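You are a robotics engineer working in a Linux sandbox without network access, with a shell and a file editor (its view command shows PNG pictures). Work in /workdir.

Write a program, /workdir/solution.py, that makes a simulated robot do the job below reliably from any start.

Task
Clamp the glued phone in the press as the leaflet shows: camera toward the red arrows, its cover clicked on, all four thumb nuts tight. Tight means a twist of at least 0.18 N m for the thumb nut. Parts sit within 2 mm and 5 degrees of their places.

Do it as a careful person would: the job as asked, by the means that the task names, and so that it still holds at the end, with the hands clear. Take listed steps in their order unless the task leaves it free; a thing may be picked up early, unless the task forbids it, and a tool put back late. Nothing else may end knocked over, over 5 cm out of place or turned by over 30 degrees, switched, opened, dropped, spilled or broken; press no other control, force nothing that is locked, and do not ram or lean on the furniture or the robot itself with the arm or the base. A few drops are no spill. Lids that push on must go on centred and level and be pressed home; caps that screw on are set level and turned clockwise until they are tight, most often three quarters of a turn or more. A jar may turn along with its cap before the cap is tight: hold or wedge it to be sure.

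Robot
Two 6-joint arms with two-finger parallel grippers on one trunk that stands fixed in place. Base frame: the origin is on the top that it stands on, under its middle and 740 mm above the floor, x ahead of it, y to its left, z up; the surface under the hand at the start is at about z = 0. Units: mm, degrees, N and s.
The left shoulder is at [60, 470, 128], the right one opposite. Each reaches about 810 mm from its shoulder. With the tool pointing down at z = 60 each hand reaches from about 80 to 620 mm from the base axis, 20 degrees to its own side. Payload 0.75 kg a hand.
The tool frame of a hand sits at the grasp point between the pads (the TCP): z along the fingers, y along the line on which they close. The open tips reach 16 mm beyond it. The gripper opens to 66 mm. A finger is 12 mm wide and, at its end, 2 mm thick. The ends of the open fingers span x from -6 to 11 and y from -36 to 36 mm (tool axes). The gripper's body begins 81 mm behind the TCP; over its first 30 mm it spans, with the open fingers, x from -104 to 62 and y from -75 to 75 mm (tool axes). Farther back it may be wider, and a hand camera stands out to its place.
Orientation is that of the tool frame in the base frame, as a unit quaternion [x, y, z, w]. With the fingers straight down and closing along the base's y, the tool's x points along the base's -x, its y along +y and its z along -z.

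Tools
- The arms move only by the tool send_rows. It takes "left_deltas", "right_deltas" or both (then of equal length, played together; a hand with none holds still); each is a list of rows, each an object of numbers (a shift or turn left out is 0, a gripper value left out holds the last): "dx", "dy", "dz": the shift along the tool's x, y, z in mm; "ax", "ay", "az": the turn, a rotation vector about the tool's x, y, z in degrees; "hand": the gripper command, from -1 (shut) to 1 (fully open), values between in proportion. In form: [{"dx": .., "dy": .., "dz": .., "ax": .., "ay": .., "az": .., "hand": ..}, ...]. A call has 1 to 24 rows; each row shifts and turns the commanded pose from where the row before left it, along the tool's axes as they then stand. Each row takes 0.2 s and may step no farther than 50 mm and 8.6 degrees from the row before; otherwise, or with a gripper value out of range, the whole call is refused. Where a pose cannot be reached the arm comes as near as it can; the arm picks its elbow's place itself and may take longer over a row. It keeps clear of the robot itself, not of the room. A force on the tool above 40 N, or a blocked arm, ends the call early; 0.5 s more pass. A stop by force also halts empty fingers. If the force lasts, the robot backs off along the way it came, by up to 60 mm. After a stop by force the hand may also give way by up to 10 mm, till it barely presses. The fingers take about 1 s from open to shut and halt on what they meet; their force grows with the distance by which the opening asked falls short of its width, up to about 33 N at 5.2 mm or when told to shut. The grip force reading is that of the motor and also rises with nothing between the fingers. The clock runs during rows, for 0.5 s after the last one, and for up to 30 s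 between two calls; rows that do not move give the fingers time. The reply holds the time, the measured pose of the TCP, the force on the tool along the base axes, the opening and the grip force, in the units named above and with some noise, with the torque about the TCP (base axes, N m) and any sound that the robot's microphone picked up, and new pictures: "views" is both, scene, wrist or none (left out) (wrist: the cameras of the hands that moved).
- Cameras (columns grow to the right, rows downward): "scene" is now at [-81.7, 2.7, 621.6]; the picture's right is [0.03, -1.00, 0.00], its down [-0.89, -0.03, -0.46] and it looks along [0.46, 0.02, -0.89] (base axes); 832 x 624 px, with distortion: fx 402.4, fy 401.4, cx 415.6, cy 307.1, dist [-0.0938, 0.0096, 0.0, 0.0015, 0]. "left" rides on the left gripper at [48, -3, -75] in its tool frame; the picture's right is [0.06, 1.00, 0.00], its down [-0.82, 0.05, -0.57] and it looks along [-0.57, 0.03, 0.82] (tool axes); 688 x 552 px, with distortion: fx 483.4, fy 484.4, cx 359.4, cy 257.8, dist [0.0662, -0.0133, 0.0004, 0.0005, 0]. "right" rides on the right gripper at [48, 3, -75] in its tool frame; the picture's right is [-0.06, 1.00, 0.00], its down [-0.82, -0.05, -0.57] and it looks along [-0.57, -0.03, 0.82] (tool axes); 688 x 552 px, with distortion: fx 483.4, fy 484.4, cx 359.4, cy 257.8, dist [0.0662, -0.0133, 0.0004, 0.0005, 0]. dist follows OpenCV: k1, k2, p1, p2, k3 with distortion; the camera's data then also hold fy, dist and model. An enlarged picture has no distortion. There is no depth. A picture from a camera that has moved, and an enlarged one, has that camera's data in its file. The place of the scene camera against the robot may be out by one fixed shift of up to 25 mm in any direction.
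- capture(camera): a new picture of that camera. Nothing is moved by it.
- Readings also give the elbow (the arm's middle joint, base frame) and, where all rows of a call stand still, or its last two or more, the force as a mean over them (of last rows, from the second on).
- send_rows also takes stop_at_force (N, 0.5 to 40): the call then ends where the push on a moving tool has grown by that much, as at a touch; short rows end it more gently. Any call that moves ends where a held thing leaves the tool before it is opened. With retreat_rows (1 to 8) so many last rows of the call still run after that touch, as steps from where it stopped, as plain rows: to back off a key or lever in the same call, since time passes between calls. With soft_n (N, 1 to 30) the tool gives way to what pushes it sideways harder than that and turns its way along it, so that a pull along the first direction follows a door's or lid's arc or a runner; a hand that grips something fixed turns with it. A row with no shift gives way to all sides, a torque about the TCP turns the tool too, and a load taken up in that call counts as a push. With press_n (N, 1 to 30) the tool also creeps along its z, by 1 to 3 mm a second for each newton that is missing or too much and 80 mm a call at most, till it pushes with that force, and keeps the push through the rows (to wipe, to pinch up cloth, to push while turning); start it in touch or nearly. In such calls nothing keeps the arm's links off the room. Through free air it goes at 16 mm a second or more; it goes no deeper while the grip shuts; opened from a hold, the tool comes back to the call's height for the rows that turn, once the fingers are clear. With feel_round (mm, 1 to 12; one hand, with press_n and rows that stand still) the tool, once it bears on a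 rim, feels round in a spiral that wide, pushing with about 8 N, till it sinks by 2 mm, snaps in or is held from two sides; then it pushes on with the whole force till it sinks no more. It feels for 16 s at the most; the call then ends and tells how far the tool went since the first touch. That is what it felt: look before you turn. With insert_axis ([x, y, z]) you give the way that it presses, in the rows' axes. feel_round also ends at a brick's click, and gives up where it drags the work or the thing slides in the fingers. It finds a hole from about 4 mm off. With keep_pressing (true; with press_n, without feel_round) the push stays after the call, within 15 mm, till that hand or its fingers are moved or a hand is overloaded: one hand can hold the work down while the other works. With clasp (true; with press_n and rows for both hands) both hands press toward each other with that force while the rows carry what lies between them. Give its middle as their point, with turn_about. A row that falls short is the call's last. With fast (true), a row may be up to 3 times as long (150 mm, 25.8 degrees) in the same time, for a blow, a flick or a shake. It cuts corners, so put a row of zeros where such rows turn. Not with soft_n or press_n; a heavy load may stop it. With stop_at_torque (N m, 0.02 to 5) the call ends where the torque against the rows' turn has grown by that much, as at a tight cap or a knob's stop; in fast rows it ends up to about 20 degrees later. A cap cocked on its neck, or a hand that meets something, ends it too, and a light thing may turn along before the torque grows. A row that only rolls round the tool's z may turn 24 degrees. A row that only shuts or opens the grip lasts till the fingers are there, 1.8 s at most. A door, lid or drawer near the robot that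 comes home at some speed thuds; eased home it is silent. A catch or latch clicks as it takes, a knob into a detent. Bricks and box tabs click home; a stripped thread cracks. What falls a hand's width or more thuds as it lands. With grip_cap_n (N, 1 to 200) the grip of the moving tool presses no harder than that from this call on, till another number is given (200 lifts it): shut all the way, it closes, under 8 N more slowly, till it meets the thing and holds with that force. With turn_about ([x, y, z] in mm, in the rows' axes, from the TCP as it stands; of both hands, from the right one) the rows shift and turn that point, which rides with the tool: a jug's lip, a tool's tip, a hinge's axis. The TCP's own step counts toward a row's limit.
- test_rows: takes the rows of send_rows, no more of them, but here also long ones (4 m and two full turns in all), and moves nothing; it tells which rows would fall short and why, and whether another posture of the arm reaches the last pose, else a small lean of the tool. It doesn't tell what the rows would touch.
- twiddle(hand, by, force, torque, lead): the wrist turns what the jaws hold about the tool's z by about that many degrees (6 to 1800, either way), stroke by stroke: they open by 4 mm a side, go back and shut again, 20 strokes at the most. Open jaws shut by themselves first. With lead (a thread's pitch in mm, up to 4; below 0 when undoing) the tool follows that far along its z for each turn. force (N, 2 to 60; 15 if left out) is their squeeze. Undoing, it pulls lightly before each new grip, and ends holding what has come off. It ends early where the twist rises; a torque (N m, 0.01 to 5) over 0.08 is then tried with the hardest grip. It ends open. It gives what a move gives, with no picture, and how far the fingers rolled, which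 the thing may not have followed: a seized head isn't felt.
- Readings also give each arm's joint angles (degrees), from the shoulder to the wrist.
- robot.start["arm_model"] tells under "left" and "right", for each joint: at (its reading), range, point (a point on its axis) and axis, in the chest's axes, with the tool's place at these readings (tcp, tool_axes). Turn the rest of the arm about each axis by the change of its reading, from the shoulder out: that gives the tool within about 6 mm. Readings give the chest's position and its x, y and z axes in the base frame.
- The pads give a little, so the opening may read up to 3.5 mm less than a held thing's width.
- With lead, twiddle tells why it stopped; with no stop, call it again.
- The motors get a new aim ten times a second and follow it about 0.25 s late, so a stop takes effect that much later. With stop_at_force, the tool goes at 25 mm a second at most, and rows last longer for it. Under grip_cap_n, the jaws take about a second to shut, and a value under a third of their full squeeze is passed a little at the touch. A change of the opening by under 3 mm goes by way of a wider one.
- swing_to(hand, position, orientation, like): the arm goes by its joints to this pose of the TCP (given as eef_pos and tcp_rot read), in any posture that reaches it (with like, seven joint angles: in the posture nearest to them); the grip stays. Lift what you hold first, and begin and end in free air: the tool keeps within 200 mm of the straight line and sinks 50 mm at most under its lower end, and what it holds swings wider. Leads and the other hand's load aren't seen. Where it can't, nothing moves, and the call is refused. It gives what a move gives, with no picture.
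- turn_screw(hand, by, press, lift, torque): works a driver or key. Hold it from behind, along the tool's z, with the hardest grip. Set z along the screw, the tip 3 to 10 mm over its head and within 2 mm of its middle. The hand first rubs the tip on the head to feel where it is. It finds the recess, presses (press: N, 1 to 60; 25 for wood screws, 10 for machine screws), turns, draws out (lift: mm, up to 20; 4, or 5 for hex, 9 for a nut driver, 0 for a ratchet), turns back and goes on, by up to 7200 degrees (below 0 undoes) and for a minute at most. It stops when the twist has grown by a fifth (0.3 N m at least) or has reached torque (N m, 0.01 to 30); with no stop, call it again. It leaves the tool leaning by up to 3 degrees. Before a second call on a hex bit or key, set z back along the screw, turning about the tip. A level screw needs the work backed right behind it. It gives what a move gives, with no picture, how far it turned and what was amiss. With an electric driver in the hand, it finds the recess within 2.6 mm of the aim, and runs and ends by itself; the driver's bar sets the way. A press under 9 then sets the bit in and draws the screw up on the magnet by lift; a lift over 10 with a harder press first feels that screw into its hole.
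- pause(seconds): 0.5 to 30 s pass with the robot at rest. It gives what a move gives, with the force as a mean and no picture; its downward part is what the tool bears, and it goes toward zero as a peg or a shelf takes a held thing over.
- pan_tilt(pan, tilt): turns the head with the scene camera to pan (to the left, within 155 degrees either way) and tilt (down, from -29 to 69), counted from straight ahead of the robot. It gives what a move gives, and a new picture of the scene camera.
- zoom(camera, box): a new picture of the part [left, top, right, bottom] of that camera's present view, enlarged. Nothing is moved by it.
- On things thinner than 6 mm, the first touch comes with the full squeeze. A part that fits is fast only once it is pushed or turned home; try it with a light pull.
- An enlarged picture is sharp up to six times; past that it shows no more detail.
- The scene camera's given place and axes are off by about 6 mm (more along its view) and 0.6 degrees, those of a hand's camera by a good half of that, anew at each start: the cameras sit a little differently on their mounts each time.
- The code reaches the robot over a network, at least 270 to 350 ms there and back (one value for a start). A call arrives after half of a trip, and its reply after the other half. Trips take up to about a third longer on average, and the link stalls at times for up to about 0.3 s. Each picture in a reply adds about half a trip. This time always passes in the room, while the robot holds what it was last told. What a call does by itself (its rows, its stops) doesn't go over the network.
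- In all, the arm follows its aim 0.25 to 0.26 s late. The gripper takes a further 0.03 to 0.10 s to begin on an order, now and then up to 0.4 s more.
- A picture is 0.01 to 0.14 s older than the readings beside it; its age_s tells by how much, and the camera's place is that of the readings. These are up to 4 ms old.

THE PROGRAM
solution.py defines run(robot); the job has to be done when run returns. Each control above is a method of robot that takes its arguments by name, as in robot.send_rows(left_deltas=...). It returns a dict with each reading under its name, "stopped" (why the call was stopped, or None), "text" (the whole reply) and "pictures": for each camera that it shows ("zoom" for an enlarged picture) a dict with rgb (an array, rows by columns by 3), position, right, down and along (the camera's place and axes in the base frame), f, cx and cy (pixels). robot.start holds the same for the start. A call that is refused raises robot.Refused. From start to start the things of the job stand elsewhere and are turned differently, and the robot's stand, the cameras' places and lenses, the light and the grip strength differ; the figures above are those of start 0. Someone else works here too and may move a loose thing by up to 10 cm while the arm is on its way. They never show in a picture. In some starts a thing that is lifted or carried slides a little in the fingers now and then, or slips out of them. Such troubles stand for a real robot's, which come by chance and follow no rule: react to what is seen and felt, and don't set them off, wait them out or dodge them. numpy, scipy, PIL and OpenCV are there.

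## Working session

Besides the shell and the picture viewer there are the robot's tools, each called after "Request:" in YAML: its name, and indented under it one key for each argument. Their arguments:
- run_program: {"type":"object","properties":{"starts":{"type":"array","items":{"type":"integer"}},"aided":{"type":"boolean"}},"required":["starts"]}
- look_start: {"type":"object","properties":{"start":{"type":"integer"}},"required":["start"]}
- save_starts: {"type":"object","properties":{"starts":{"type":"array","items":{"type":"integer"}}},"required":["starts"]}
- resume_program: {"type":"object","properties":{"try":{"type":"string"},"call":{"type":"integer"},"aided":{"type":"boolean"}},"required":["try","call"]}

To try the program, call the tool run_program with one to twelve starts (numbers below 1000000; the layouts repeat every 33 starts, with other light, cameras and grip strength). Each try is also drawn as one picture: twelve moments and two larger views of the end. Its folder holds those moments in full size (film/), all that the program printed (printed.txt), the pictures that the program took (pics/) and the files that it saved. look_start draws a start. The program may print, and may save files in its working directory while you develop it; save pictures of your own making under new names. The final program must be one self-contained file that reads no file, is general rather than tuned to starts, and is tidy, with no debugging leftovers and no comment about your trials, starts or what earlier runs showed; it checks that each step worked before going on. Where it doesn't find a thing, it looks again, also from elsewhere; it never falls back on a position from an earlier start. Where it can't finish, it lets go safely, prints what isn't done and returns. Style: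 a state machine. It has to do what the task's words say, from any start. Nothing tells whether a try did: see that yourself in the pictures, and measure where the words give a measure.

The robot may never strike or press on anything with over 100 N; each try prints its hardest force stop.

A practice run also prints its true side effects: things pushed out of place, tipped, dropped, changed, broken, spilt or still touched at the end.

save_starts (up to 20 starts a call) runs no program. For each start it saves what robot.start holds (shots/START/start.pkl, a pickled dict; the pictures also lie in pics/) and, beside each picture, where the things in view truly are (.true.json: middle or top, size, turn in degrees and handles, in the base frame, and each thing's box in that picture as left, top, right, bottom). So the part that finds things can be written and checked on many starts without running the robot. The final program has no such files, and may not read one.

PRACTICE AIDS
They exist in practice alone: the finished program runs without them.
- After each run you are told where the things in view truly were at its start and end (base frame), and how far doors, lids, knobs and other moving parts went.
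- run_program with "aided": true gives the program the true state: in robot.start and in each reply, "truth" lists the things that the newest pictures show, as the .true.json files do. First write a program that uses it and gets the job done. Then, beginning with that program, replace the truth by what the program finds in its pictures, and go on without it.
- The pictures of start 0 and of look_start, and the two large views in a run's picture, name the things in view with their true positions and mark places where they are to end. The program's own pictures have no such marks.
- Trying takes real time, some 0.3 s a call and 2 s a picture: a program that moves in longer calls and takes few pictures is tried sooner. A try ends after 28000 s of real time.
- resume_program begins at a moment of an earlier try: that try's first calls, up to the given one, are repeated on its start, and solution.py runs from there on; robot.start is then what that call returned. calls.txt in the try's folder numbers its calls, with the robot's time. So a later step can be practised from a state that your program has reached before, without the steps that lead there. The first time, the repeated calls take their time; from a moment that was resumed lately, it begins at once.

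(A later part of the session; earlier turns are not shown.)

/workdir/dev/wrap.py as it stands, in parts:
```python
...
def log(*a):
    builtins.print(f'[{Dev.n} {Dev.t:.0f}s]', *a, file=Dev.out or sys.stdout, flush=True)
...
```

Request:
run_program:
  starts: [0,10,12]
  aided: true

```text
start 0: the program ran to its end; ended at 183 s after 93 calls; force stops 0; side effects: none; picture: runs/016_start0/film.png
truly, at the start (base frame, mm): green press pad middle [263.0, 117.0, 17.0], turned -90.0 degrees; glued phone middle [407.0, 117.0, 18.0], turned -90.0 degrees; orange press pad middle [490.0, 254.0, 10.0], turned 84.0 degrees; press bar middle [389.0, -211.0, 11.0], turned -90.0 degrees; press bar middle [445.0, -211.0, 11.0], turned -90.0 degrees; stop sleeve middle [183.0, -212.0, 12.0], turned 98.0 degrees; buffer ring middle [478.0, -296.0, 10.0], turned -71.0 degrees; stop sleeve middle [430.0, -58.0, 18.0], turned 70.0 degrees; buffer ring middle [450.0, -113.0, 10.0], turned -58.0 degrees; stop sleeve middle [61.0, -196.0, 12.0], turned -11.0 degrees; buffer ring middle [335.0, -284.0, 10.0], turned -169.0 degrees; stop sleeve middle [182.0, -137.0, 12.0], turned -5.0 degrees; buffer ring middle [125.0, -138.0, 4.0], turned 147.0 degrees; white phone cover middle [263.0, 220.0, 15.0], turned -90.0 degrees; thumb nut middle [107.0, 5.0, 7.0], turned -178.0 degrees; thumb nut middle [172.0, -7.0, 7.0], turned 22.0 degrees
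truly, at the end (base frame, mm): glued phone middle [306.0, -25.0, 29.0], turned -90.0 degrees; orange press pad middle [491.0, 254.0, 10.0], turned 84.0 degrees; press bar middle [389.0, -211.0, 11.0], turned -90.0 degrees; press bar middle [445.0, -211.0, 11.0], turned -90.0 degrees; stop sleeve middle [183.0, -212.0, 12.0], turned 98.0 degrees; buffer ring middle [478.0, -296.0, 10.0], turned -71.0 degrees; stop sleeve middle [430.0, -58.0, 18.0], turned 70.0 degrees; buffer ring middle [450.0, -113.0, 10.0], turned -58.0 degrees; stop sleeve middle [61.0, -196.0, 12.0], turned -11.0 degrees; buffer ring middle [335.0, -284.0, 10.0], turned -169.0 degrees; stop sleeve middle [182.0, -137.0, 12.0], turned -5.0 degrees; buffer ring middle [125.0, -138.0, 4.0], turned 147.0 degrees; white phone cover middle [263.0, 220.0, 15.0], turned -90.0 degrees; thumb nut middle [107.0, 5.0, 7.0], turned -178.0 degrees; thumb nut middle [172.0, -7.0, 7.0], turned 22.0 degrees; thumb nut middle [455.0, -7.0, 13.0], turned 110.0 degrees
Setback in survey: no phone that can be taken is to be seen.

start 10: the program ran to its end; ended at 203 s after 103 calls; force stops 0; side effects: pr phone is still touched; pr cover is still touched; picture: runs/016_start10/film.png
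truly, at the start (base frame, mm): green press pad middle [263.0, 167.0, 17.0], turned -90.0 degrees; glued phone middle [407.0, 167.0, 18.0], turned -90.0 degrees; orange press pad middle [428.0, 332.0, 10.0], turned -92.0 degrees; press bar middle [389.0, -161.0, 11.0], turned -90.0 degrees; press bar middle [445.0, -161.0, 11.0], turned -90.0 degrees; stop sleeve middle [352.0, -153.0, 18.0], turned 91.0 degrees; buffer ring middle [257.0, -124.0, 10.0], turned 38.0 degrees; stop sleeve middle [144.0, 159.0, 12.0], turned -8.0 degrees; buffer ring middle [80.0, -2.0, 4.0], turned -145.0 degrees; stop sleeve middle [313.0, -200.0, 18.0], turned 106.0 degrees; buffer ring middle [161.0, 72.0, 4.0], turned 163.0 degrees; stop sleeve middle [172.0, -84.0, 12.0], turned -8.0 degrees; buffer ring middle [446.0, -250.0, 10.0], turned 35.0 degrees; white phone cover middle [263.0, 270.0, 15.0], turned -90.0 degrees; thumb nut middle [402.0, -247.0, 13.0], turned 88.0 degrees; thumb nut middle [188.0, -274.0, 10.0], turned 67.0 degrees
truly, at the end (base frame, mm): glued phone middle [306.0, 25.0, 28.0], turned -90.0 degrees; orange press pad middle [428.0, 332.0, 10.0], turned -91.0 degrees; press bar middle [389.0, -161.0, 11.0], turned -90.0 degrees; press bar middle [445.0, -161.0, 11.0], turned -90.0 degrees; stop sleeve middle [352.0, -153.0, 18.0], turned 91.0 degrees; buffer ring middle [257.0, -124.0, 10.0], turned 38.0 degrees; stop sleeve middle [144.0, 159.0, 12.0], turned -8.0 degrees; buffer ring middle [80.0, -2.0, 4.0], turned -145.0 degrees; stop sleeve middle [313.0, -200.0, 18.0], turned 106.0 degrees; buffer ring middle [161.0, 72.0, 4.0], turned 163.0 degrees; stop sleeve middle [172.0, -84.0, 12.0], turned -8.0 degrees; buffer ring middle [446.0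, -250.0, 10.0], turned 35.0 degrees; white phone cover middle [310.0, 25.0, 35.0], turned -90.0 degrees; thumb nut middle [402.0, -247.0, 13.0], turned 88.0 degrees; thumb nut middle [188.0, -274.0, 10.0], turned 66.0 degrees; thumb nut middle [324.0, -73.0, 13.0], turned -33.0 degrees

start 12: the program ran to its end; ended at 183 s after 96 calls; force stops 0; side effects: none; picture: runs/016_start12/film.png
truly, at the start (base frame, mm): green press pad middle [263.0, 217.0, 17.0], turned -90.0 degrees; glued phone middle [407.0, 217.0, 18.0], turned -90.0 degrees; orange press pad middle [425.0, 378.0, 11.0], turned -107.0 degrees; press bar middle [389.0, -111.0, 11.0], turned -90.0 degrees; press bar middle [449.0, -157.0, 11.0], turned -106.0 degrees; stop sleeve middle [451.0, -16.0, 18.0], turned -97.0 degrees; buffer ring middle [445.0, 135.0, 10.0], turned 34.0 degrees; stop sleeve middle [260.0, -63.0, 18.0], turned 115.0 degrees; buffer ring middle [83.0, -112.0, 4.0], turned 139.0 degrees; stop sleeve middle [279.0, -148.0, 18.0], turned 169.0 degrees; buffer ring middle [430.0, -61.0, 10.0], turned -78.0 degrees; stop sleeve middle [125.0, 161.0, 12.0], turned 31.0 degrees; buffer ring middle [184.0, -91.0, 8.0], turned -11.0 degrees; white phone cover middle [263.0, 320.0, 15.0], turned -90.0 degrees; thumb nut middle [283.0, -205.0, 13.0], turned 58.0 degrees; thumb nut middle [431.0, 45.0, 13.0], turned 68.0 degrees
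truly, at the end (base frame, mm): green press pad middle [310.0, 75.0, 19.0], turned -90.0 degrees; glued phone middle [306.0, 76.0, 29.0], turned -90.0 degrees; orange press pad middle [425.0, 378.0, 11.0], turned -107.0 degrees; press bar middle [389.0, -111.0, 11.0], turned -90.0 degrees; press bar middle [449.0, -157.0, 11.0], turned -106.0 degrees; stop sleeve middle [451.0, -16.0, 18.0], turned -97.0 degrees; buffer ring middle [445.0, 135.0, 10.0], turned 34.0 degrees; stop sleeve middle [260.0, -63.0, 18.0], turned 115.0 degrees; buffer ring middle [83.0, -112.0, 4.0], turned 139.0 degrees; stop sleeve middle [279.0, -148.0, 18.0], turned 169.0 degrees; buffer ring middle [430.0, -61.0, 10.0], turned -78.0 degrees; stop sleeve middle [125.0, 161.0, 12.0], turned 31.0 degrees; buffer ring middle [184.0, -91.0, 8.0], turned -11.0 degrees; white phone cover middle [263.0, 320.0, 15.0], turned -90.0 degrees; thumb nut middle [283.0, -205.0, 13.0], turned 58.0 degrees; thumb nut middle [431.0, 45.0, 13.0], turned 68.0 degrees
Setback in survey: no phone that can be taken is to be seen.
```

```bash
cd /workdir; cat > dev/lg.sh <<'EOF'
#!/bin/bash
# lg.sh RUN [from-call] [grep -v pattern]
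awk -v n=${2:-0} '{split(substr($1,2),a," "); if (a[1]+0>=n || $1 !~ /^\[/) print}' /workdir/runs/$1/log.txt | grep -Ev "${3:-fit (calibrate|aim|__init__)|== survey|== insert|aim \[}" | sed -E 's/ [0-9]+s\]/]/; s/ +/ /g; s/\[ /[/g; s/\{.*wiggle.: ([0-9.]+).*\}/w\1/; s/\{.down.: False\}/lat/; s/\{\}//' | cut -c1-170
EOF
chmod +x dev/lg.sh; for s in 0 10 12; do dev/lg.sh 016_start$s 44; done
```

```text
[47] == fetch green pad left from [266.99 113.07 15.43] t0 to [311.02 -29.69 19.00] lean 0 cost 2.1 seat
[49] fit fetch 1.00 [-1.59 0.04 1.13 -0.06 -0.19 -0.07]
[51] edge [0.94 -1.17 2.70 -0.11] tilt [-0.47 -0.24] lat
[52] edge [0.59 -0.98 2.94 -0.06] tilt [-0.41 -0.20] lat
[53] edge [-0.21 0.32 0.76 -0.12] tilt [-0.08 -0.01] 
[54] set_opening 0 -> 58.1
[57] fit look_in_hand 0.95 [-0.67 -0.54 -0.13 -0.11 0.27 0.05]
[57] look_in_hand [-0.55 -0.54 -1.35 0.04 0.23 0.16] w 58.1 est [312.07 -28.70 40.29] TRUE [311.0, -24.0, 41.0] yaw -90.0 tilt 0
[58] edge [1.16 -1.05 4.86 0.06] tilt [-0.50 -1.08] 
[59] edge [-0.83 0.57 5.60 0.10] tilt [-0.09 -0.51] lat
[60] edge [-0.42 0.26 6.32 0.08] tilt [-0.15 -0.66] lat
[61] edge [0.13 0.50 1.72 0.03] tilt [-0.13 -0.81] w0
[61] lower True at [-0.22 0.19 5.25]
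[62] edge [0.29 0.34 -0.60 0.02] tilt [-0.05 -0.82] w0
[62] lower True at [-0.38 0.36 2.57]
[63] set_opening 66.0 -> 65.7
[66] fit inspect 0.94 [-0.72 0.41 -0.00 0.00 0.00 -0.20]
[66] inspect green pad [-0.73 0.40 -0.00 0.00 0.00 -0.20] TRUE [310.0, -25.0, 19.0] yaw -90.0 tilt 0
[68] == fetch phone left from [414.24 111.94 12.10] t1 to [311.02 -29.69 26.00] lean 0 cost 2.1 seat
[70] fit fetch 0.60 [1.26 0.01 -2.67 1.81 -0.40 0.00]
[70] fit fetch 0.71 [-1.39 0.82 0.63 -1.15 0.19 -0.03]
[70] fit fetch 0.71 [-1.37 0.82 0.62 -1.02 0.09 -0.03]
[70] fit fetch 0.70 [-1.26 0.77 0.58 0.03 0.04 -0.03]
[72] edge [-0.33 0.37 0.22 0.12] tilt [-0.45 -0.03] 
[73] set_opening 0 -> 58.0
[76] fit look_in_hand 0.50 [-0.60 0.05 0.50 0.17 -0.18 0.07]
[76] fit look_in_hand 0.39 [-2.29 -0.79 0.76 1.80 -0.79 1.95]
[76] fit look_in_hand 0.55 [-3.49 -0.40 2.14 1.06 0.10 0.07]
[76] fit look_in_hand 0.63 [-1.45 -0.79 1.09 0.82 -2.94 1.09]
[76] look_in_hand [-1.05 -0.79 -0.12 1.04 -2.94 0.97] w 58.0 est [313.51 -30.18 42.43] TRUE [308.0, -26.0, 49.0] yaw -90.0 tilt 0
[78] fit look_in_hand 0.63 [0.01 0.01 0.02 -0.01 -0.04 0.01]
[78] fit look_in_hand 0.61 [0.03 -0.01 -0.01 -0.07 -0.03 0.00]
[78] fit look_in_hand 0.63 [0.01 0.01 0.03 -0.00 -0.04 0.01]
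[78] fit look_in_hand 0.63 [0.01 0.01 0.03 -0.00 -0.04 0.01]
[78] look_in_hand [-1.04 -0.78 -0.10 1.03 -2.98 0.98] w 58.0 est [310.83 -28.98 43.13] TRUE [306.0, -24.0, 50.0] yaw -89.0 tilt 3
[79] edge [-0.07 -0.23 0.62 -0.27] tilt [-0.01 -0.23] 
[80] edge [0.14 0.47 -0.02 0.30] tilt [0.23 -0.19] w0
[80] lower True at [-0.43 -0.06 8.85]
[81] set_opening 66.0 -> 66.1
[84] fit inspect 0.70 [-0.04 0.09 0.00 0.00 -0.00 0.44]
[84] fit inspect 0.80 [-1.60 0.10 0.00 -0.00 -0.00 0.44]
[84] fit inspect 0.80 [-1.60 0.10 0.00 -0.00 -0.00 0.44]
[84] fit inspect 0.80 [-1.60 0.10 0.00 -0.00 -0.00 0.44]
[84] inspect phone NOT SEATED TRUE [306.0, -25.0, 29.0] yaw -90.0 tilt 2
[93] PRINT Setback in survey: no phone that can be taken is to be seen.
[93] == recover 
[93] cpu 26
[47] == fetch green pad left from [258.07 166.59 15.17] t0 to [303.78 24.33 19.00] lean 0 cost 1.1 seat
[49] fit fetch 1.00 [-0.57 -0.21 1.49 -0.05 -0.26 0.10]
[51] edge [1.18 -1.00 1.27 -0.14] tilt [-0.12 -0.61] lat
[52] edge [0.41 -0.21 1.59 0.10] tilt [0.03 -0.25] lat
[53] edge [0.45 -0.41 -0.17 0.06] tilt [0.07 -0.18] 
[54] set_opening 0 -> 57.7
[57] fit look_in_hand 0.99 [-0.62 -0.53 0.36 -0.03 0.03 -0.05]
[57] look_in_hand [-1.12 -0.53 0.35 -0.16 -0.13 -0.10] w 57.7 est [304.54 22.79 41.74] TRUE [310.0, 23.0, 42.0] yaw -90.0 tilt 1
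[58] edge [-0.12 0.06 -1.01 -0.02] tilt [-1.10 -0.70] 
[59] edge [-0.21 0.27 -2.10 0.09] tilt [-0.90 -0.56] w0
[60] edge [-0.31 -0.06 -0.88 -0.03] tilt [-0.88 -0.54] w0
[60] lower True at [0.35 0.24 7.90]
[61] edge [-0.29 0.07 -0.73 -0.07] tilt [-0.97 -0.59] w0
[61] lower True at [0.33 0.10 2.75]
[62] set_opening 66.0 -> 65.7
[65] fit inspect 0.96 [-0.64 -0.22 -0.00 -0.00 0.00 -0.21]
[65] inspect green pad [-0.64 -0.22 -0.00 -0.00 0.00 -0.21] TRUE [310.0, 25.0, 19.0] yaw -90.0 tilt 0
[67] == fetch phone left from [403.63 167.24 12.89] t2 to [303.78 24.33 26.00] lean 0 cost 1.1 seat
[69] fit fetch 0.63 [1.78 -0.22 0.20 -0.37 1.95 0.61]
[69] fit fetch 0.64 [1.14 -1.42 -0.49 -1.65 -1.70 -0.24]
[69] fit fetch 0.72 [0.67 -0.30 0.64 -0.95 -1.13 -0.24]
[69] fit fetch 0.57 [4.09 -1.44 -4.93 1.75 -1.29 -0.31]
[71] edge [3.36 -2.71 2.43 0.12] tilt [-0.99 -0.65] lat
[73] edge [-0.57 -0.73 -1.27 -0.28] tilt [-0.58 0.10] lat
[74] edge [-0.09 0.38 0.46 -0.15] tilt [-0.19 0.09] 
[75] set_opening 0 -> 58.1
[78] fit look_in_hand 0.52 [0.40 -0.15 1.52 0.19 -1.42 -0.34]
[78] fit look_in_hand 0.63 [-0.87 0.43 -0.50 -0.09 -2.39 -0.57]
[78] fit look_in_hand 0.58 [-3.82 -0.14 1.87 1.73 -0.08 -0.01]
[78] fit look_in_hand 0.57 [-1.99 -0.12 1.23 -0.41 -3.32 -0.89]
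[78] look_in_hand [-0.74 0.43 -1.29 0.15 -2.30 -0.43] w 58.1 est [305.25 25.62 42.61] TRUE [308.0, 25.0, 47.0] yaw -90.0 tilt 0
[80] fit look_in_hand 0.64 [-0.03 -0.02 0.05 -0.00 -0.03 -0.01]
[80] fit look_in_hand 0.64 [-0.03 -0.02 0.05 -0.00 -0.03 -0.01]
[80] fit look_in_hand 0.57 [-1.14 -0.56 1.74 -0.32 -0.94 -0.33]
[80] fit look_in_hand 0.57 [-1.14 -0.56 1.74 -0.32 -0.94 -0.33]
[80] look_in_hand [-0.77 0.42 -1.24 0.15 -2.33 -0.44] w 58.1 est [301.93 24.59 43.73] TRUE [305.0, 24.0, 49.0] yaw -91.0 tilt 2
[81] edge [0.07 -1.06 0.68 0.00] tilt [-0.48 0.32] 
[82] edge [1.10 -0.36 1.69 0.10] tilt [-0.23 0.07] lat
[83] edge [-0.65 -0.75 2.84 -0.00] tilt [-0.33 0.51] lat
[84] edge [0.55 -0.01 3.39 -0.11] tilt [-0.12 0.21] lat
[85] edge [0.51 0.04 3.55 -0.05] tilt [-0.13 0.19] lat
[86] edge [0.11 0.73 3.72 -0.06] tilt [0.08 0.32] lat
[87] edge [-0.02 0.44 4.08 -0.10] tilt [-0.03 0.37] lat
[88] edge [0.55 -0.59 -0.24 -0.12] tilt [0.06 0.41] w0
[88] lower True at [-0.49 0.93 9.30]
[89] set_opening 66.0 -> 66.1
[92] fit inspect 0.71 [0.02 0.44 0.00 0.00 0.00 -0.57]
[92] fit inspect 0.81 [-1.41 0.45 0.00 0.00 -0.00 -0.57]
[92] fit inspect 0.81 [-1.41 0.45 0.00 0.00 -0.00 -0.57]
[92] fit inspect 0.81 [-1.41 0.45 0.00 0.00 -0.00 -0.57]
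[92] inspect phone [-1.41 0.45 0.00 0.00 -0.00 -0.57] TRUE [306.0, 25.0, 29.0] yaw -90.0 tilt 2
[94] == fetch cover left from [257.17 268.78 15.06] t0 to [303.78 24.33 29.50] lean 0 cost 1.0 seat
[96] fit fetch 1.00 [0.19 0.72 0.65 -0.04 -0.17 0.12]
[98] edge [0.12 -0.02 1.21 0.03] tilt [0.25 0.29] 
[99] set_opening 0 -> 54.3
[102] fit look_in_hand 0.94 [-0.32 -0.60 0.38 0.76 -0.20 0.01]
[102] look_in_hand [-0.69 -0.60 -1.33 0.58 0.02 -0.06] w 54.3 est [303.31 24.47 41.19] TRUE [310.0, 25.0, 41.0] yaw -90.0 tilt 1
[103] edge [-0.09 0.46 -0.78 -0.09] tilt [0.39 -0.20] 
[103] == lay_cover cover left from [257.17 268.78 15.06] t0 to [303.78 24.33 29.50] lean 0 cost 1.0 seat
[103] cpu 21
[47] == fetch green pad left from [267.83 217.74 15.27] t0 to [313.78 75.19 19.00] lean 0 cost 0.9 seat
[49] fit fetch 1.00 [-0.96 -0.46 0.52 -0.08 0.01 -0.05]
[51] edge [0.64 0.00 0.27 0.07] tilt [0.16 0.15] lat
[52] edge [-0.14 0.08 -0.23 -0.20] tilt [0.26 0.49] 
[53] set_opening 0 -> 57.8
[56] fit look_in_hand 0.94 [0.06 -0.27 -0.54 -0.07 0.14 0.06]
[56] look_in_hand [-0.00 -0.27 -0.66 -0.27 0.59 0.25] w 57.8 est [314.06 75.43 43.37] TRUE [310.0, 75.0, 44.0] yaw -90.0 tilt 0
[57] edge [0.61 -2.35 3.67 -0.23] tilt [-0.94 -0.55] 
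[58] edge [-0.12 -0.52 4.15 -0.27] tilt [-0.49 -0.42] lat
[59] edge [-0.11 -0.62 4.41 -0.27] tilt [-0.52 -0.43] lat
[60] edge [-0.33 0.06 4.64 0.27] tilt [-0.31 -0.36] lat
[61] edge [-0.25 -0.16 0.28 -0.13] tilt [-0.18 -0.43] w0
[61] lower True at [-0.12 0.33 6.40]
[62] edge [-0.01 0.46 -1.02 -0.08] tilt [-0.07 -0.50] w0
[62] lower True at [-0.36 -0.28 2.70]
[63] set_opening 66.0 -> 65.5
[66] fit inspect 0.96 [-0.60 -0.62 -0.00 0.00 0.00 0.05]
[66] inspect green pad [-0.60 -0.63 -0.00 0.00 0.00 0.05] TRUE [310.0, 75.0, 19.0] yaw -90.0 tilt 0
[68] == fetch phone left from [413.80 218.90 12.42] t2 to [313.78 75.19 26.00] lean 0 cost 0.9 seat
[70] fit fetch 0.72 [-0.43 -0.21 -0.45 -1.05 -0.94 -0.45]
[70] fit fetch 0.64 [0.14 -1.34 -1.52 -1.43 -1.32 -0.43]
[70] fit fetch 0.73 [-0.43 -0.21 -0.45 -1.04 -0.95 -0.45]
[70] fit fetch 0.63 [2.65 -1.19 -5.99 -1.62 -0.67 -0.44]
[72] edge [-0.74 -0.10 -0.10 0.21] tilt [-0.13 0.02] 
[73] set_opening 0 -> 58.3
[76] fit look_in_hand 0.57 [-3.53 0.03 2.01 0.73 0.11 -0.12]
[76] fit look_in_hand 0.67 [-0.90 -0.97 -0.47 0.29 -1.84 0.53]
[76] fit look_in_hand 0.60 [-3.73 0.06 1.98 1.01 0.13 -0.13]
[76] fit look_in_hand 0.62 [-1.62 -0.36 0.95 0.86 -2.82 0.98]
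[76] look_in_hand [-0.34 -0.97 -0.88 0.46 -1.87 0.42] w 58.3 est [314.46 75.98 43.09] TRUE [307.0, 77.0, 48.0] yaw -90.0 tilt 0
[78] fit look_in_hand 0.67 [0.04 0.00 -0.00 0.03 -0.03 0.02]
[78] fit look_in_hand 0.67 [0.04 0.00 -0.00 0.03 -0.03 0.02]
[78] fit look_in_hand 0.61 [-0.63 0.58 1.33 0.55 -0.97 0.46]
[78] fit look_in_hand 0.61 [-0.63 0.58 1.33 0.55 -0.97 0.46]
[78] look_in_hand [-0.30 -0.97 -0.89 0.49 -1.90 0.44] w 58.3 est [313.34 76.34 42.80] TRUE [306.0, 77.0, 48.0] yaw -89.0 tilt 2
[79] edge [0.44 -1.48 2.85 -0.19] tilt [-0.31 -0.27] 
[80] edge [-0.32 -0.48 3.40 0.29] tilt [-0.04 -0.11] lat
[81] edge [-0.21 -0.55 3.71 -0.09] tilt [-0.03 -0.09] lat
[82] edge [-0.45 0.20 4.28 -0.16] tilt [0.20 -0.03] lat
[83] edge [0.02 0.33 -0.99 0.19] tilt [0.34 -0.16] w0
[83] lower True at [-0.36 -0.31 9.71]
[84] set_opening 66.0 -> 66.0
[87] fit inspect 0.45 [-0.51 0.33 0.00 0.00 -0.00 0.38]
[87] fit inspect 0.69 [-0.81 0.74 0.00 0.00 -0.00 -0.34]
[87] fit inspect 0.69 [-0.81 0.74 0.00 0.00 -0.00 -0.34]
[87] fit inspect 0.69 [-0.81 0.74 0.00 0.00 -0.00 -0.34]
[87] inspect phone NOT SEATED TRUE [306.0, 76.0, 29.0] yaw -90.0 tilt 2
[96] PRINT Setback in survey: no phone that can be taken is to be seen.
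[96] == recover 
[96] cpu 28
```

```bash
cd /workdir; wc -l dev/src/*.py; ls dev runs | head -80
```

```text
   10 dev/src/00_head.py
   90 dev/src/10_geometry.py
  238 dev/src/20_vision.py
  121 dev/src/30_models.py
  287 dev/src/40_arm.py
   76 dev/src/50_calib.py
  265 dev/src/55_bench.py
  129 dev/src/60_plan.py
  234 dev/src/70_job.py
 1450 total
dev:
a1.py
ba.py
ba2.py
build.py
cal.py
core.py
e1.py
e2.py
e3.py
e4.py
e5.py
fing.py
hooks.py
kin.py
lg.sh
lib0.py
lib1.py
plot.py
src
vis0.py
wrap.py
x1.py
x2.py
x3.py
x4.py
xs.py

runs:
003_start0
004_start0
005_start1
005_start4
005_start6
006_start1
006_start2
007_start1
008_start1
009_start0
009_start10
009_start5
009_start6
010_start10
011_start10
011_start11
011_start12
011_start15
011_start18
011_start19
011_start21
011_start24
011_start28
011_start4
011_start5
011_start7
012_start0
013_start0
014_start0
015_start0
016_start0
016_start10
016_start12
```

```bash
cd /workdir; cat dev/src/00_head.py dev/src/10_geometry.py dev/src/20_vision.py
```

```text
"""Clamp the glued phone in the press, step by step as the leaflet shows.

Units are mm, degrees, N and s; poses are 4 x 4 matrices in the base frame.
"""
from itertools import islice, product

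import cv2
import numpy as np
from scipy.spatial import ConvexHull
from scipy.spatial.transform import Rotation
# ---------------------------------------------------------------------------
# Geometry
# ---------------------------------------------------------------------------

DOWN = np.diag([-1.0, 1.0, -1.0, 1.0])


def shift(x=0.0, y=0.0, z=0.0):
    pose = np.eye(4)
    pose[:3, 3] = x, y, z
    return pose


def turn(x=0.0, y=0.0, z=0.0):
    """The pose that turns by this rotation vector."""
    pose = np.eye(4)
    pose[:3, :3] = cv2.Rodrigues(np.radians([x, y, z], dtype=float))[0]
    return pose


def framed(axes, origin):
    """The pose with these (nearly orthonormal) axes and this origin."""
    u, _, vt = np.linalg.svd(np.array(axes, float).T)
    pose = shift(*origin)
    pose[:3, :3] = u @ vt
    return pose


def inverse(pose):
    back = np.eye(4)
    back[:3, :3] = pose[:3, :3].T
    back[:3, 3] = -pose[:3, :3].T @ pose[:3, 3]
    return back


def carry(pose, points):
    return np.asarray(points, float) @ pose[:3, :3].T + pose[:3, 3]


def rotation_vector(matrix):
    return Rotation.from_matrix(matrix[:3, :3]).as_rotvec(degrees=True)


def difference(goal, pose):
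    """The shift and the turn, along the base axes, that lead from pose to goal."""
    return np.r_[goal[:3, 3] - pose[:3, 3], rotation_vector(goal[:3, :3] @ pose[:3, :3].T)]


def nudged(pose, step):
    """The pose after a shift and a turn about its own origin, along the base axes."""
    moved = turn(*step[3:]) @ pose
    moved[:3, 3] = pose[:3, 3] + step[:3]
    return moved


def turning(axis, lever):
    """The shift and the turn that one degree about the axis gives at the end of this lever."""
    return np.r_[np.cross(axis, lever) * np.pi / 180, axis]


def heading(pose):
    return np.degrees(np.arctan2(pose[1, 0], pose[0, 0]))


def tilt(pose):
    """How far the pose's z axis is from the vertical, either way up."""
    return np.degrees(np.arccos(min(1.0, abs(pose[2, 2]))))


def wrapped(angle, period=360.0):
    return (angle + period / 2) % period - period / 2


def box(x0, x1, y0, y1, z0, z1):
    return np.array([[x, y, z] for x in (x0, x1) for y in (y0, y1) for z in {z0, z1}], float)


def circle(radius, z, x=0.0, y=0.0, count=32):
    angles = np.arange(count) * 2 * np.pi / count
    return np.c_[x + radius * np.cos(angles), y + radius * np.sin(angles), np.full(count, float(z))]


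def oblong(length, width, radius, z):
    """A level rectangle with rounded corners."""
    arcs = []
    for quarter, (sx, sy) in enumerate(((1, 1), (-1, 1), (-1, -1), (1, -1))):
        angles = np.radians(90 * quarter + np.linspace(0, 90, 6))
        arcs.append(np.c_[sx * (length / 2 - radius) + radius * np.cos(angles),
                          sy * (width / 2 - radius) + radius * np.sin(angles), np.full(6, float(z))])
    return np.vstack(arcs)
# ---------------------------------------------------------------------------
# Vision: fitting the outlines of known shapes to the edges in a picture
# ---------------------------------------------------------------------------

BRIGHT = np.array([1, 1, 1]) / 3
DARK = -BRIGHT
RED = np.array([1, -0.5, -0.5])


class View:
    """A picture with its lens and with the camera's pose."""

    def __init__(self, picture, pose):
        self.rgb = np.asarray(picture["rgb"], np.float32)
        self.height, self.width = self.rgb.shape[:2]
        self.pose, self.blurs = pose, {}
        self.focal = np.array([picture["f"], picture.get("fy", picture["f"])], float)
        self.centre = np.array([picture["cx"], picture["cy"]], float)
        self.lens = np.array(picture.get("dist", [0] * 5), float)

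    @staticmethod
    def given_pose(picture):
        return framed([picture["right"], picture["down"], picture["along"]], picture["position"])

    def local(self, points):
        return (np.asarray(points, float) - self.pose[:3, 3]) @ self.pose[:3, :3]

    def pixels(self, points):
        local = self.local(points)
        depth = np.maximum(local[..., 2], 1)
        x, y = local[..., 0] / depth, local[..., 1] / depth
        k1, k2, p1, p2, k3 = self.lens
        r2 = np.minimum(x * x + y * y, 2.5)
        gain = 1 + r2 * (k1 + r2 * (k2 + r2 * k3))
        bent = np.stack([x * gain + 2 * p1 * x * y + p2 * (r2 + 2 * x * x),
                         y * gain + p1 * (r2 + 2 * y * y) + 2 * p2 * x * y], -1)
        return bent * self.focal + self.centre

    def pixels_per_mm(self, point):
        return self.focal[0] / max(self.local(point)[2], 1)

    def inside(self, pixels, border=0):
        return ((pixels >= border) & (pixels <= np.array([self.width, self.height]) - 1 - border)).all(-1)

    def sample(self, pixels, image=None):
        pixels = np.asarray(pixels, np.float32)
        return cv2.remap(self.rgb if image is None else image, pixels[..., 0], pixels[..., 1],
                         cv2.INTER_LINEAR, borderMode=cv2.BORDER_REPLICATE)

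    def blurred(self, sigma):
        if sigma not in self.blurs:
            self.blurs[sigma] = cv2.GaussianBlur(self.rgb, (0, 0), sigma)
        return self.blurs[sigma]

    def box_round(self, points):
        """The box in the picture, 4 to 3 and at most a sixfold enlargement, that holds these points."""
        pixels = self.pixels(points)
        low, high = pixels.min(0), pixels.max(0)
        full = np.array([self.width, self.height], float)
        half = full * np.clip(((high - low) / full).max(), 1 / 6, 0.9) / 2
        middle = np.clip((low + high) / 2, half, full - half)
        return [int(round(v)) for v in (*(middle - half), *(middle + half))]


class Body:
    """A convex solid, or a flat patch that is seen from the side `facing`.

    Its outline is looked for if `edged`; `tint` weighs the colours so that the inside
    is the brighter side (None: any contrast); the outline lower than `above` is left out,
    and the true one may be off by `roughness`.
    """

    def __init__(self, points, tint=None, facing=None, edged=True, above=-np.inf, roughness=0.2):
        self.points = np.asarray(points, float)
        self.tint, self.facing, self.edged, self.above, self.roughness = tint, facing, edged, above, roughness
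        self.planes = None if facing is not None else np.unique(ConvexHull(self.points).equations.round(5), axis=0)
        self.middle = (self.points.min(0) + self.points.max(0)) / 2
        self.radius = np.linalg.norm(self.points - self.middle, axis=1).max()

    def hides(self, eye, rays, lengths, margin):
        """Which of these rays from the eye pass through the body, grown by the margin, before their ends."""
        result = np.zeros(len(rays), bool)
        if self.planes is None:
            return result
        toward = self.middle - eye
        near = toward @ toward - (rays @ toward) ** 2 < (self.radius + 2 * margin) ** 2
        if near.any():
            slope = rays[near] @ self.planes[:, :3].T + 1e-9
            crossing = (margin - self.planes[:, :3] @ eye - self.planes[:, 3]) / slope
            enters = np.where(slope < 0, crossing, 0).max(1)
            leaves = np.where(slope > 0, crossing, np.inf).min(1)
            result[near] = (enters < leaves) & (enters < lengths[near] - 4 * margin - 0.5)
        return result

    def outline(self, view, pose, spacing):
        """Points along the silhouette, and a step onward from each, in the body's own frame."""
        local = view.local(carry(pose, self.points))
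        flat = local[:, :2] / np.maximum(local[:, 2:], 1) * view.focal
        first = cv2.convexHull(flat.astype(np.float32), returnPoints=False)[:, 0]
        second = np.roll(first, -1)
        lengths = np.linalg.norm(flat[second] - flat[first], axis=1)
        ends = np.cumsum(lengths)
        count = int(np.clip(ends[-1] / spacing, 10, 160))
        along = (np.arange(count) + 0.5) * ends[-1] / count
        side = np.searchsorted(ends, along)
        left = ends[side] - along
        edges = (self.points[second] - self.points[first])[side]
        points = self.points[second][side] - edges * (left / lengths[side])[:, None]
        corner = (lengths[side] > 12) & (np.minimum(left, lengths[side] - left) < 2)
        keep = ~corner & (points[:, 2] >= self.above)
        return points[keep], edges[keep] * 0.01


class Outline:
    """The visible silhouette points of a shape (a list of bodies) at some pose."""

    def __init__(self, view, shape, pose, blockers=(), spacing=5):
        eye = carry(inverse(pose), view.pose[:3, 3])
        margin = 2.5 / view.pixels_per_mm(pose[:3, 3])
        parts = [(np.zeros((0, 3)), np.zeros((0, 3)), np.zeros((0, 4)))]
        for body in shape:
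            if not body.edged or (body.facing is not None and (eye - body.points[0]) @ body.facing <= 0):
                continue
            points, steps = body.outline(view, pose, spacing)
            places, others = carry(pose, points), [other for other in shape if other is not body]
            seen = view.inside(view.pixels(places), 4) & ~hidden(view, places, [(others, pose)], margin)
            tint = np.zeros(3) if body.tint is None else body.tint
            parts.append((points[seen], steps[seen], np.tile([*tint, body.roughness], (seen.sum(), 1))))
        points, steps, traits = (np.vstack(column) for column in zip(*parts))
        seen = ~hidden(view, carry(pose, points), blockers, margin + 0.7)
        self.points, self.tints, self.roughness = points[seen], traits[seen, :3], traits[seen, 3]
        self.pixels = view.pixels(carry(pose, self.points))
        along = view.pixels(carry(pose, self.points + steps[seen])) - self.pixels
        along /= np.linalg.norm(along, axis=1, keepdims=True) + 1e-12
        self.along, self.normals = along, np.c_[along[:, 1], -along[:, 0]]

    def contrast(self, step):
        """Edge strength from the colour step (inside less outside) at each point."""
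        tinted = np.einsum("n...c,nc->n...", step, self.tints)
        plain = np.sqrt((step * step).mean(-1))
        return np.where(self.tints.any(1).reshape((-1,) + (1,) * (plain.ndim - 1)), tinted, plain)

    def best_shift(self, view, radius):
        """The shift in the picture, within the radius, that lays the outline on the most contrast."""
        stride = max(1.5, radius / 14)
        grid = np.arange(-radius, radius + 0.01, stride)
        shifts = np.stack(np.meshgrid(grid, grid), -1).reshape(-1, 2)
        image = view.blurred(round(0.8 * stride, 1))
        places, across = self.pixels[:, None] + shifts, self.normals[:, None] * stride
        step = view.sample(places - across, image) - view.sample(places + across, image)
        score = np.clip(self.contrast(step), -25, 25).sum(0)
        return shifts[np.argmax(score * (1 - 0.15 * (shifts ** 2).sum(1) / radius ** 2))]

    def nearest_edges(self, view, reach):
        """How far out along its normal each point's edge lies, and how strong that is."""
        offsets = np.arange(-reach - 2, reach + 2.01, 0.5)
        places = self.pixels[:, None] + self.normals[:, None] * offsets[:, None]
        profile = sum(view.sample(places + self.along[:, None] * side) for side in (-1.3, 0, 1.3)) / 3
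        strength = self.contrast(profile[:, :-4] - profile[:, 4:])
        profile = 255 * (profile / 255) ** 1.5
        slope = cv2.GaussianBlur(self.contrast(profile[:, :-4] - profile[:, 4:]), (5, 1), 1.0)
        offsets = offsets[3:-3]
        peaks = (slope[:, 1:-1] >= slope[:, :-2]) & (slope[:, 1:-1] > slope[:, 2:])
        strength = np.where(peaks, strength[:, 1:-1], 0)
        best = np.argmax(np.sqrt(np.maximum(strength, 0)) * np.exp(-0.4 * (offsets / reach) ** 2), 1)
        rows = np.arange(len(best))
        before, peak, after = slope[rows, best], slope[rows, best + 1], slope[rows, best + 2]
        fraction = np.clip((before - after) / np.minimum(before - 2 * peak + after, -1e-6), -1, 1)
        return offsets[best] + 0.25 * fraction, strength[rows, best]


def hidden(view, points, blockers, margin):
    """Which points are hidden by the blockers, a list of (shape, pose)."""
    result = np.zeros(len(points), bool)
    for shape, pose in blockers:
        back = inverse(pose)
        eye = carry(back, view.pose[:3, 3])
        rays = carry(back, points) - eye
        lengths = np.linalg.norm(rays, axis=1)
        rays /= lengths[:, None]
        for body in shape:
            result |= body.hides(eye, rays, lengths, margin)
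    return result


def fit(view, shape, guess, spread, blockers=(), search=0.0, slack=1.5):
    """The shape's pose that fits the picture, and the share of its outline that lies on edges.

    `spread` says how far the guess may be out (three shifts, three turns, base axes), `search`
    how many mm to look around for the shape, `slack` how many mm its outline may then still be off.
    """
    spread = np.asarray(spread, float) + 1e-3
    scale = view.pixels_per_mm(guess[:3, 3])
    pose = guess

    def rates(points):
        places = carry(pose, points)
        base = view.pixels(places)
        by_shift = np.stack([view.pixels(places + 0.1 * axis) - base for axis in np.eye(3)], -1) / 0.1
        by_turn = np.cross((places - pose[:3, 3])[:, None], by_shift) * np.pi / 180
        return np.concatenate([by_shift, by_turn], -1)

    if search:
        outline = Outline(view, shape, pose, blockers, 8)
        if len(outline.points) < 8:
            return guess, 0.0
        rate = rates(outline.points).mean(0) * spread
        move = rate.T @ np.linalg.solve(rate @ rate.T, outline.best_shift(view, search * scale))
        pose = nudged(pose, move * spread)
    reach = max(slack * scale, 3.0)
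    for reach in [*np.geomspace(reach, 3, 2 + int(np.log(reach / 3) / 0.5)), 3]:
        outline = Outline(view, shape, pose, blockers)
        if len(outline.points) < 8:
            return guess, 0.0
        play = np.maximum(1.2, outline.roughness * scale)
        offsets, strength = outline.nearest_edges(view, max(reach, 1.5 * play.max()))
        edges = outline.pixels + outline.normals * offsets[:, None]
        trust = np.clip((strength - 5) / 10, 0, 1) / ((play / 3) ** 2 * max(1, len(edges) / 40))
        rate = np.einsum("nk,nkj->nj", outline.normals, rates(outline.points))
        for softness in (0.6, 0.3, 0.2, 0.2):
            misses = ((edges - view.pixels(carry(pose, outline.points))) * outline.normals).sum(1)
            weights = trust / (1 + (misses / np.maximum(softness * reach, 0.6 * play)) ** 2)
            matrix = rate.T @ (rate * weights[:, None]) + np.diag(spread ** -2)
            pull = rate.T @ (weights * misses) + difference(guess, pose) / spread ** 2
            pose = nudged(pose, np.linalg.solve(matrix, pull))
    return pose, float(np.mean((np.abs(misses) < play) & (strength > 8)))


def best_fit(view, shape, guess, spread, blockers=(), search=5.0):
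    """The best of several fits, each of which starts more widely than the one before."""
    best = guess, 0.0
    for wide, slack in ((0, 1), (search, 1), (0, 2.5), (search, 2.5)):
        pose, share = fit(view, shape, guess, spread, blockers, wide, slack)
        if share > best[1] + 0.02:
            best = pose, share
        if best[1] > 0.9:
            break
    return best
```

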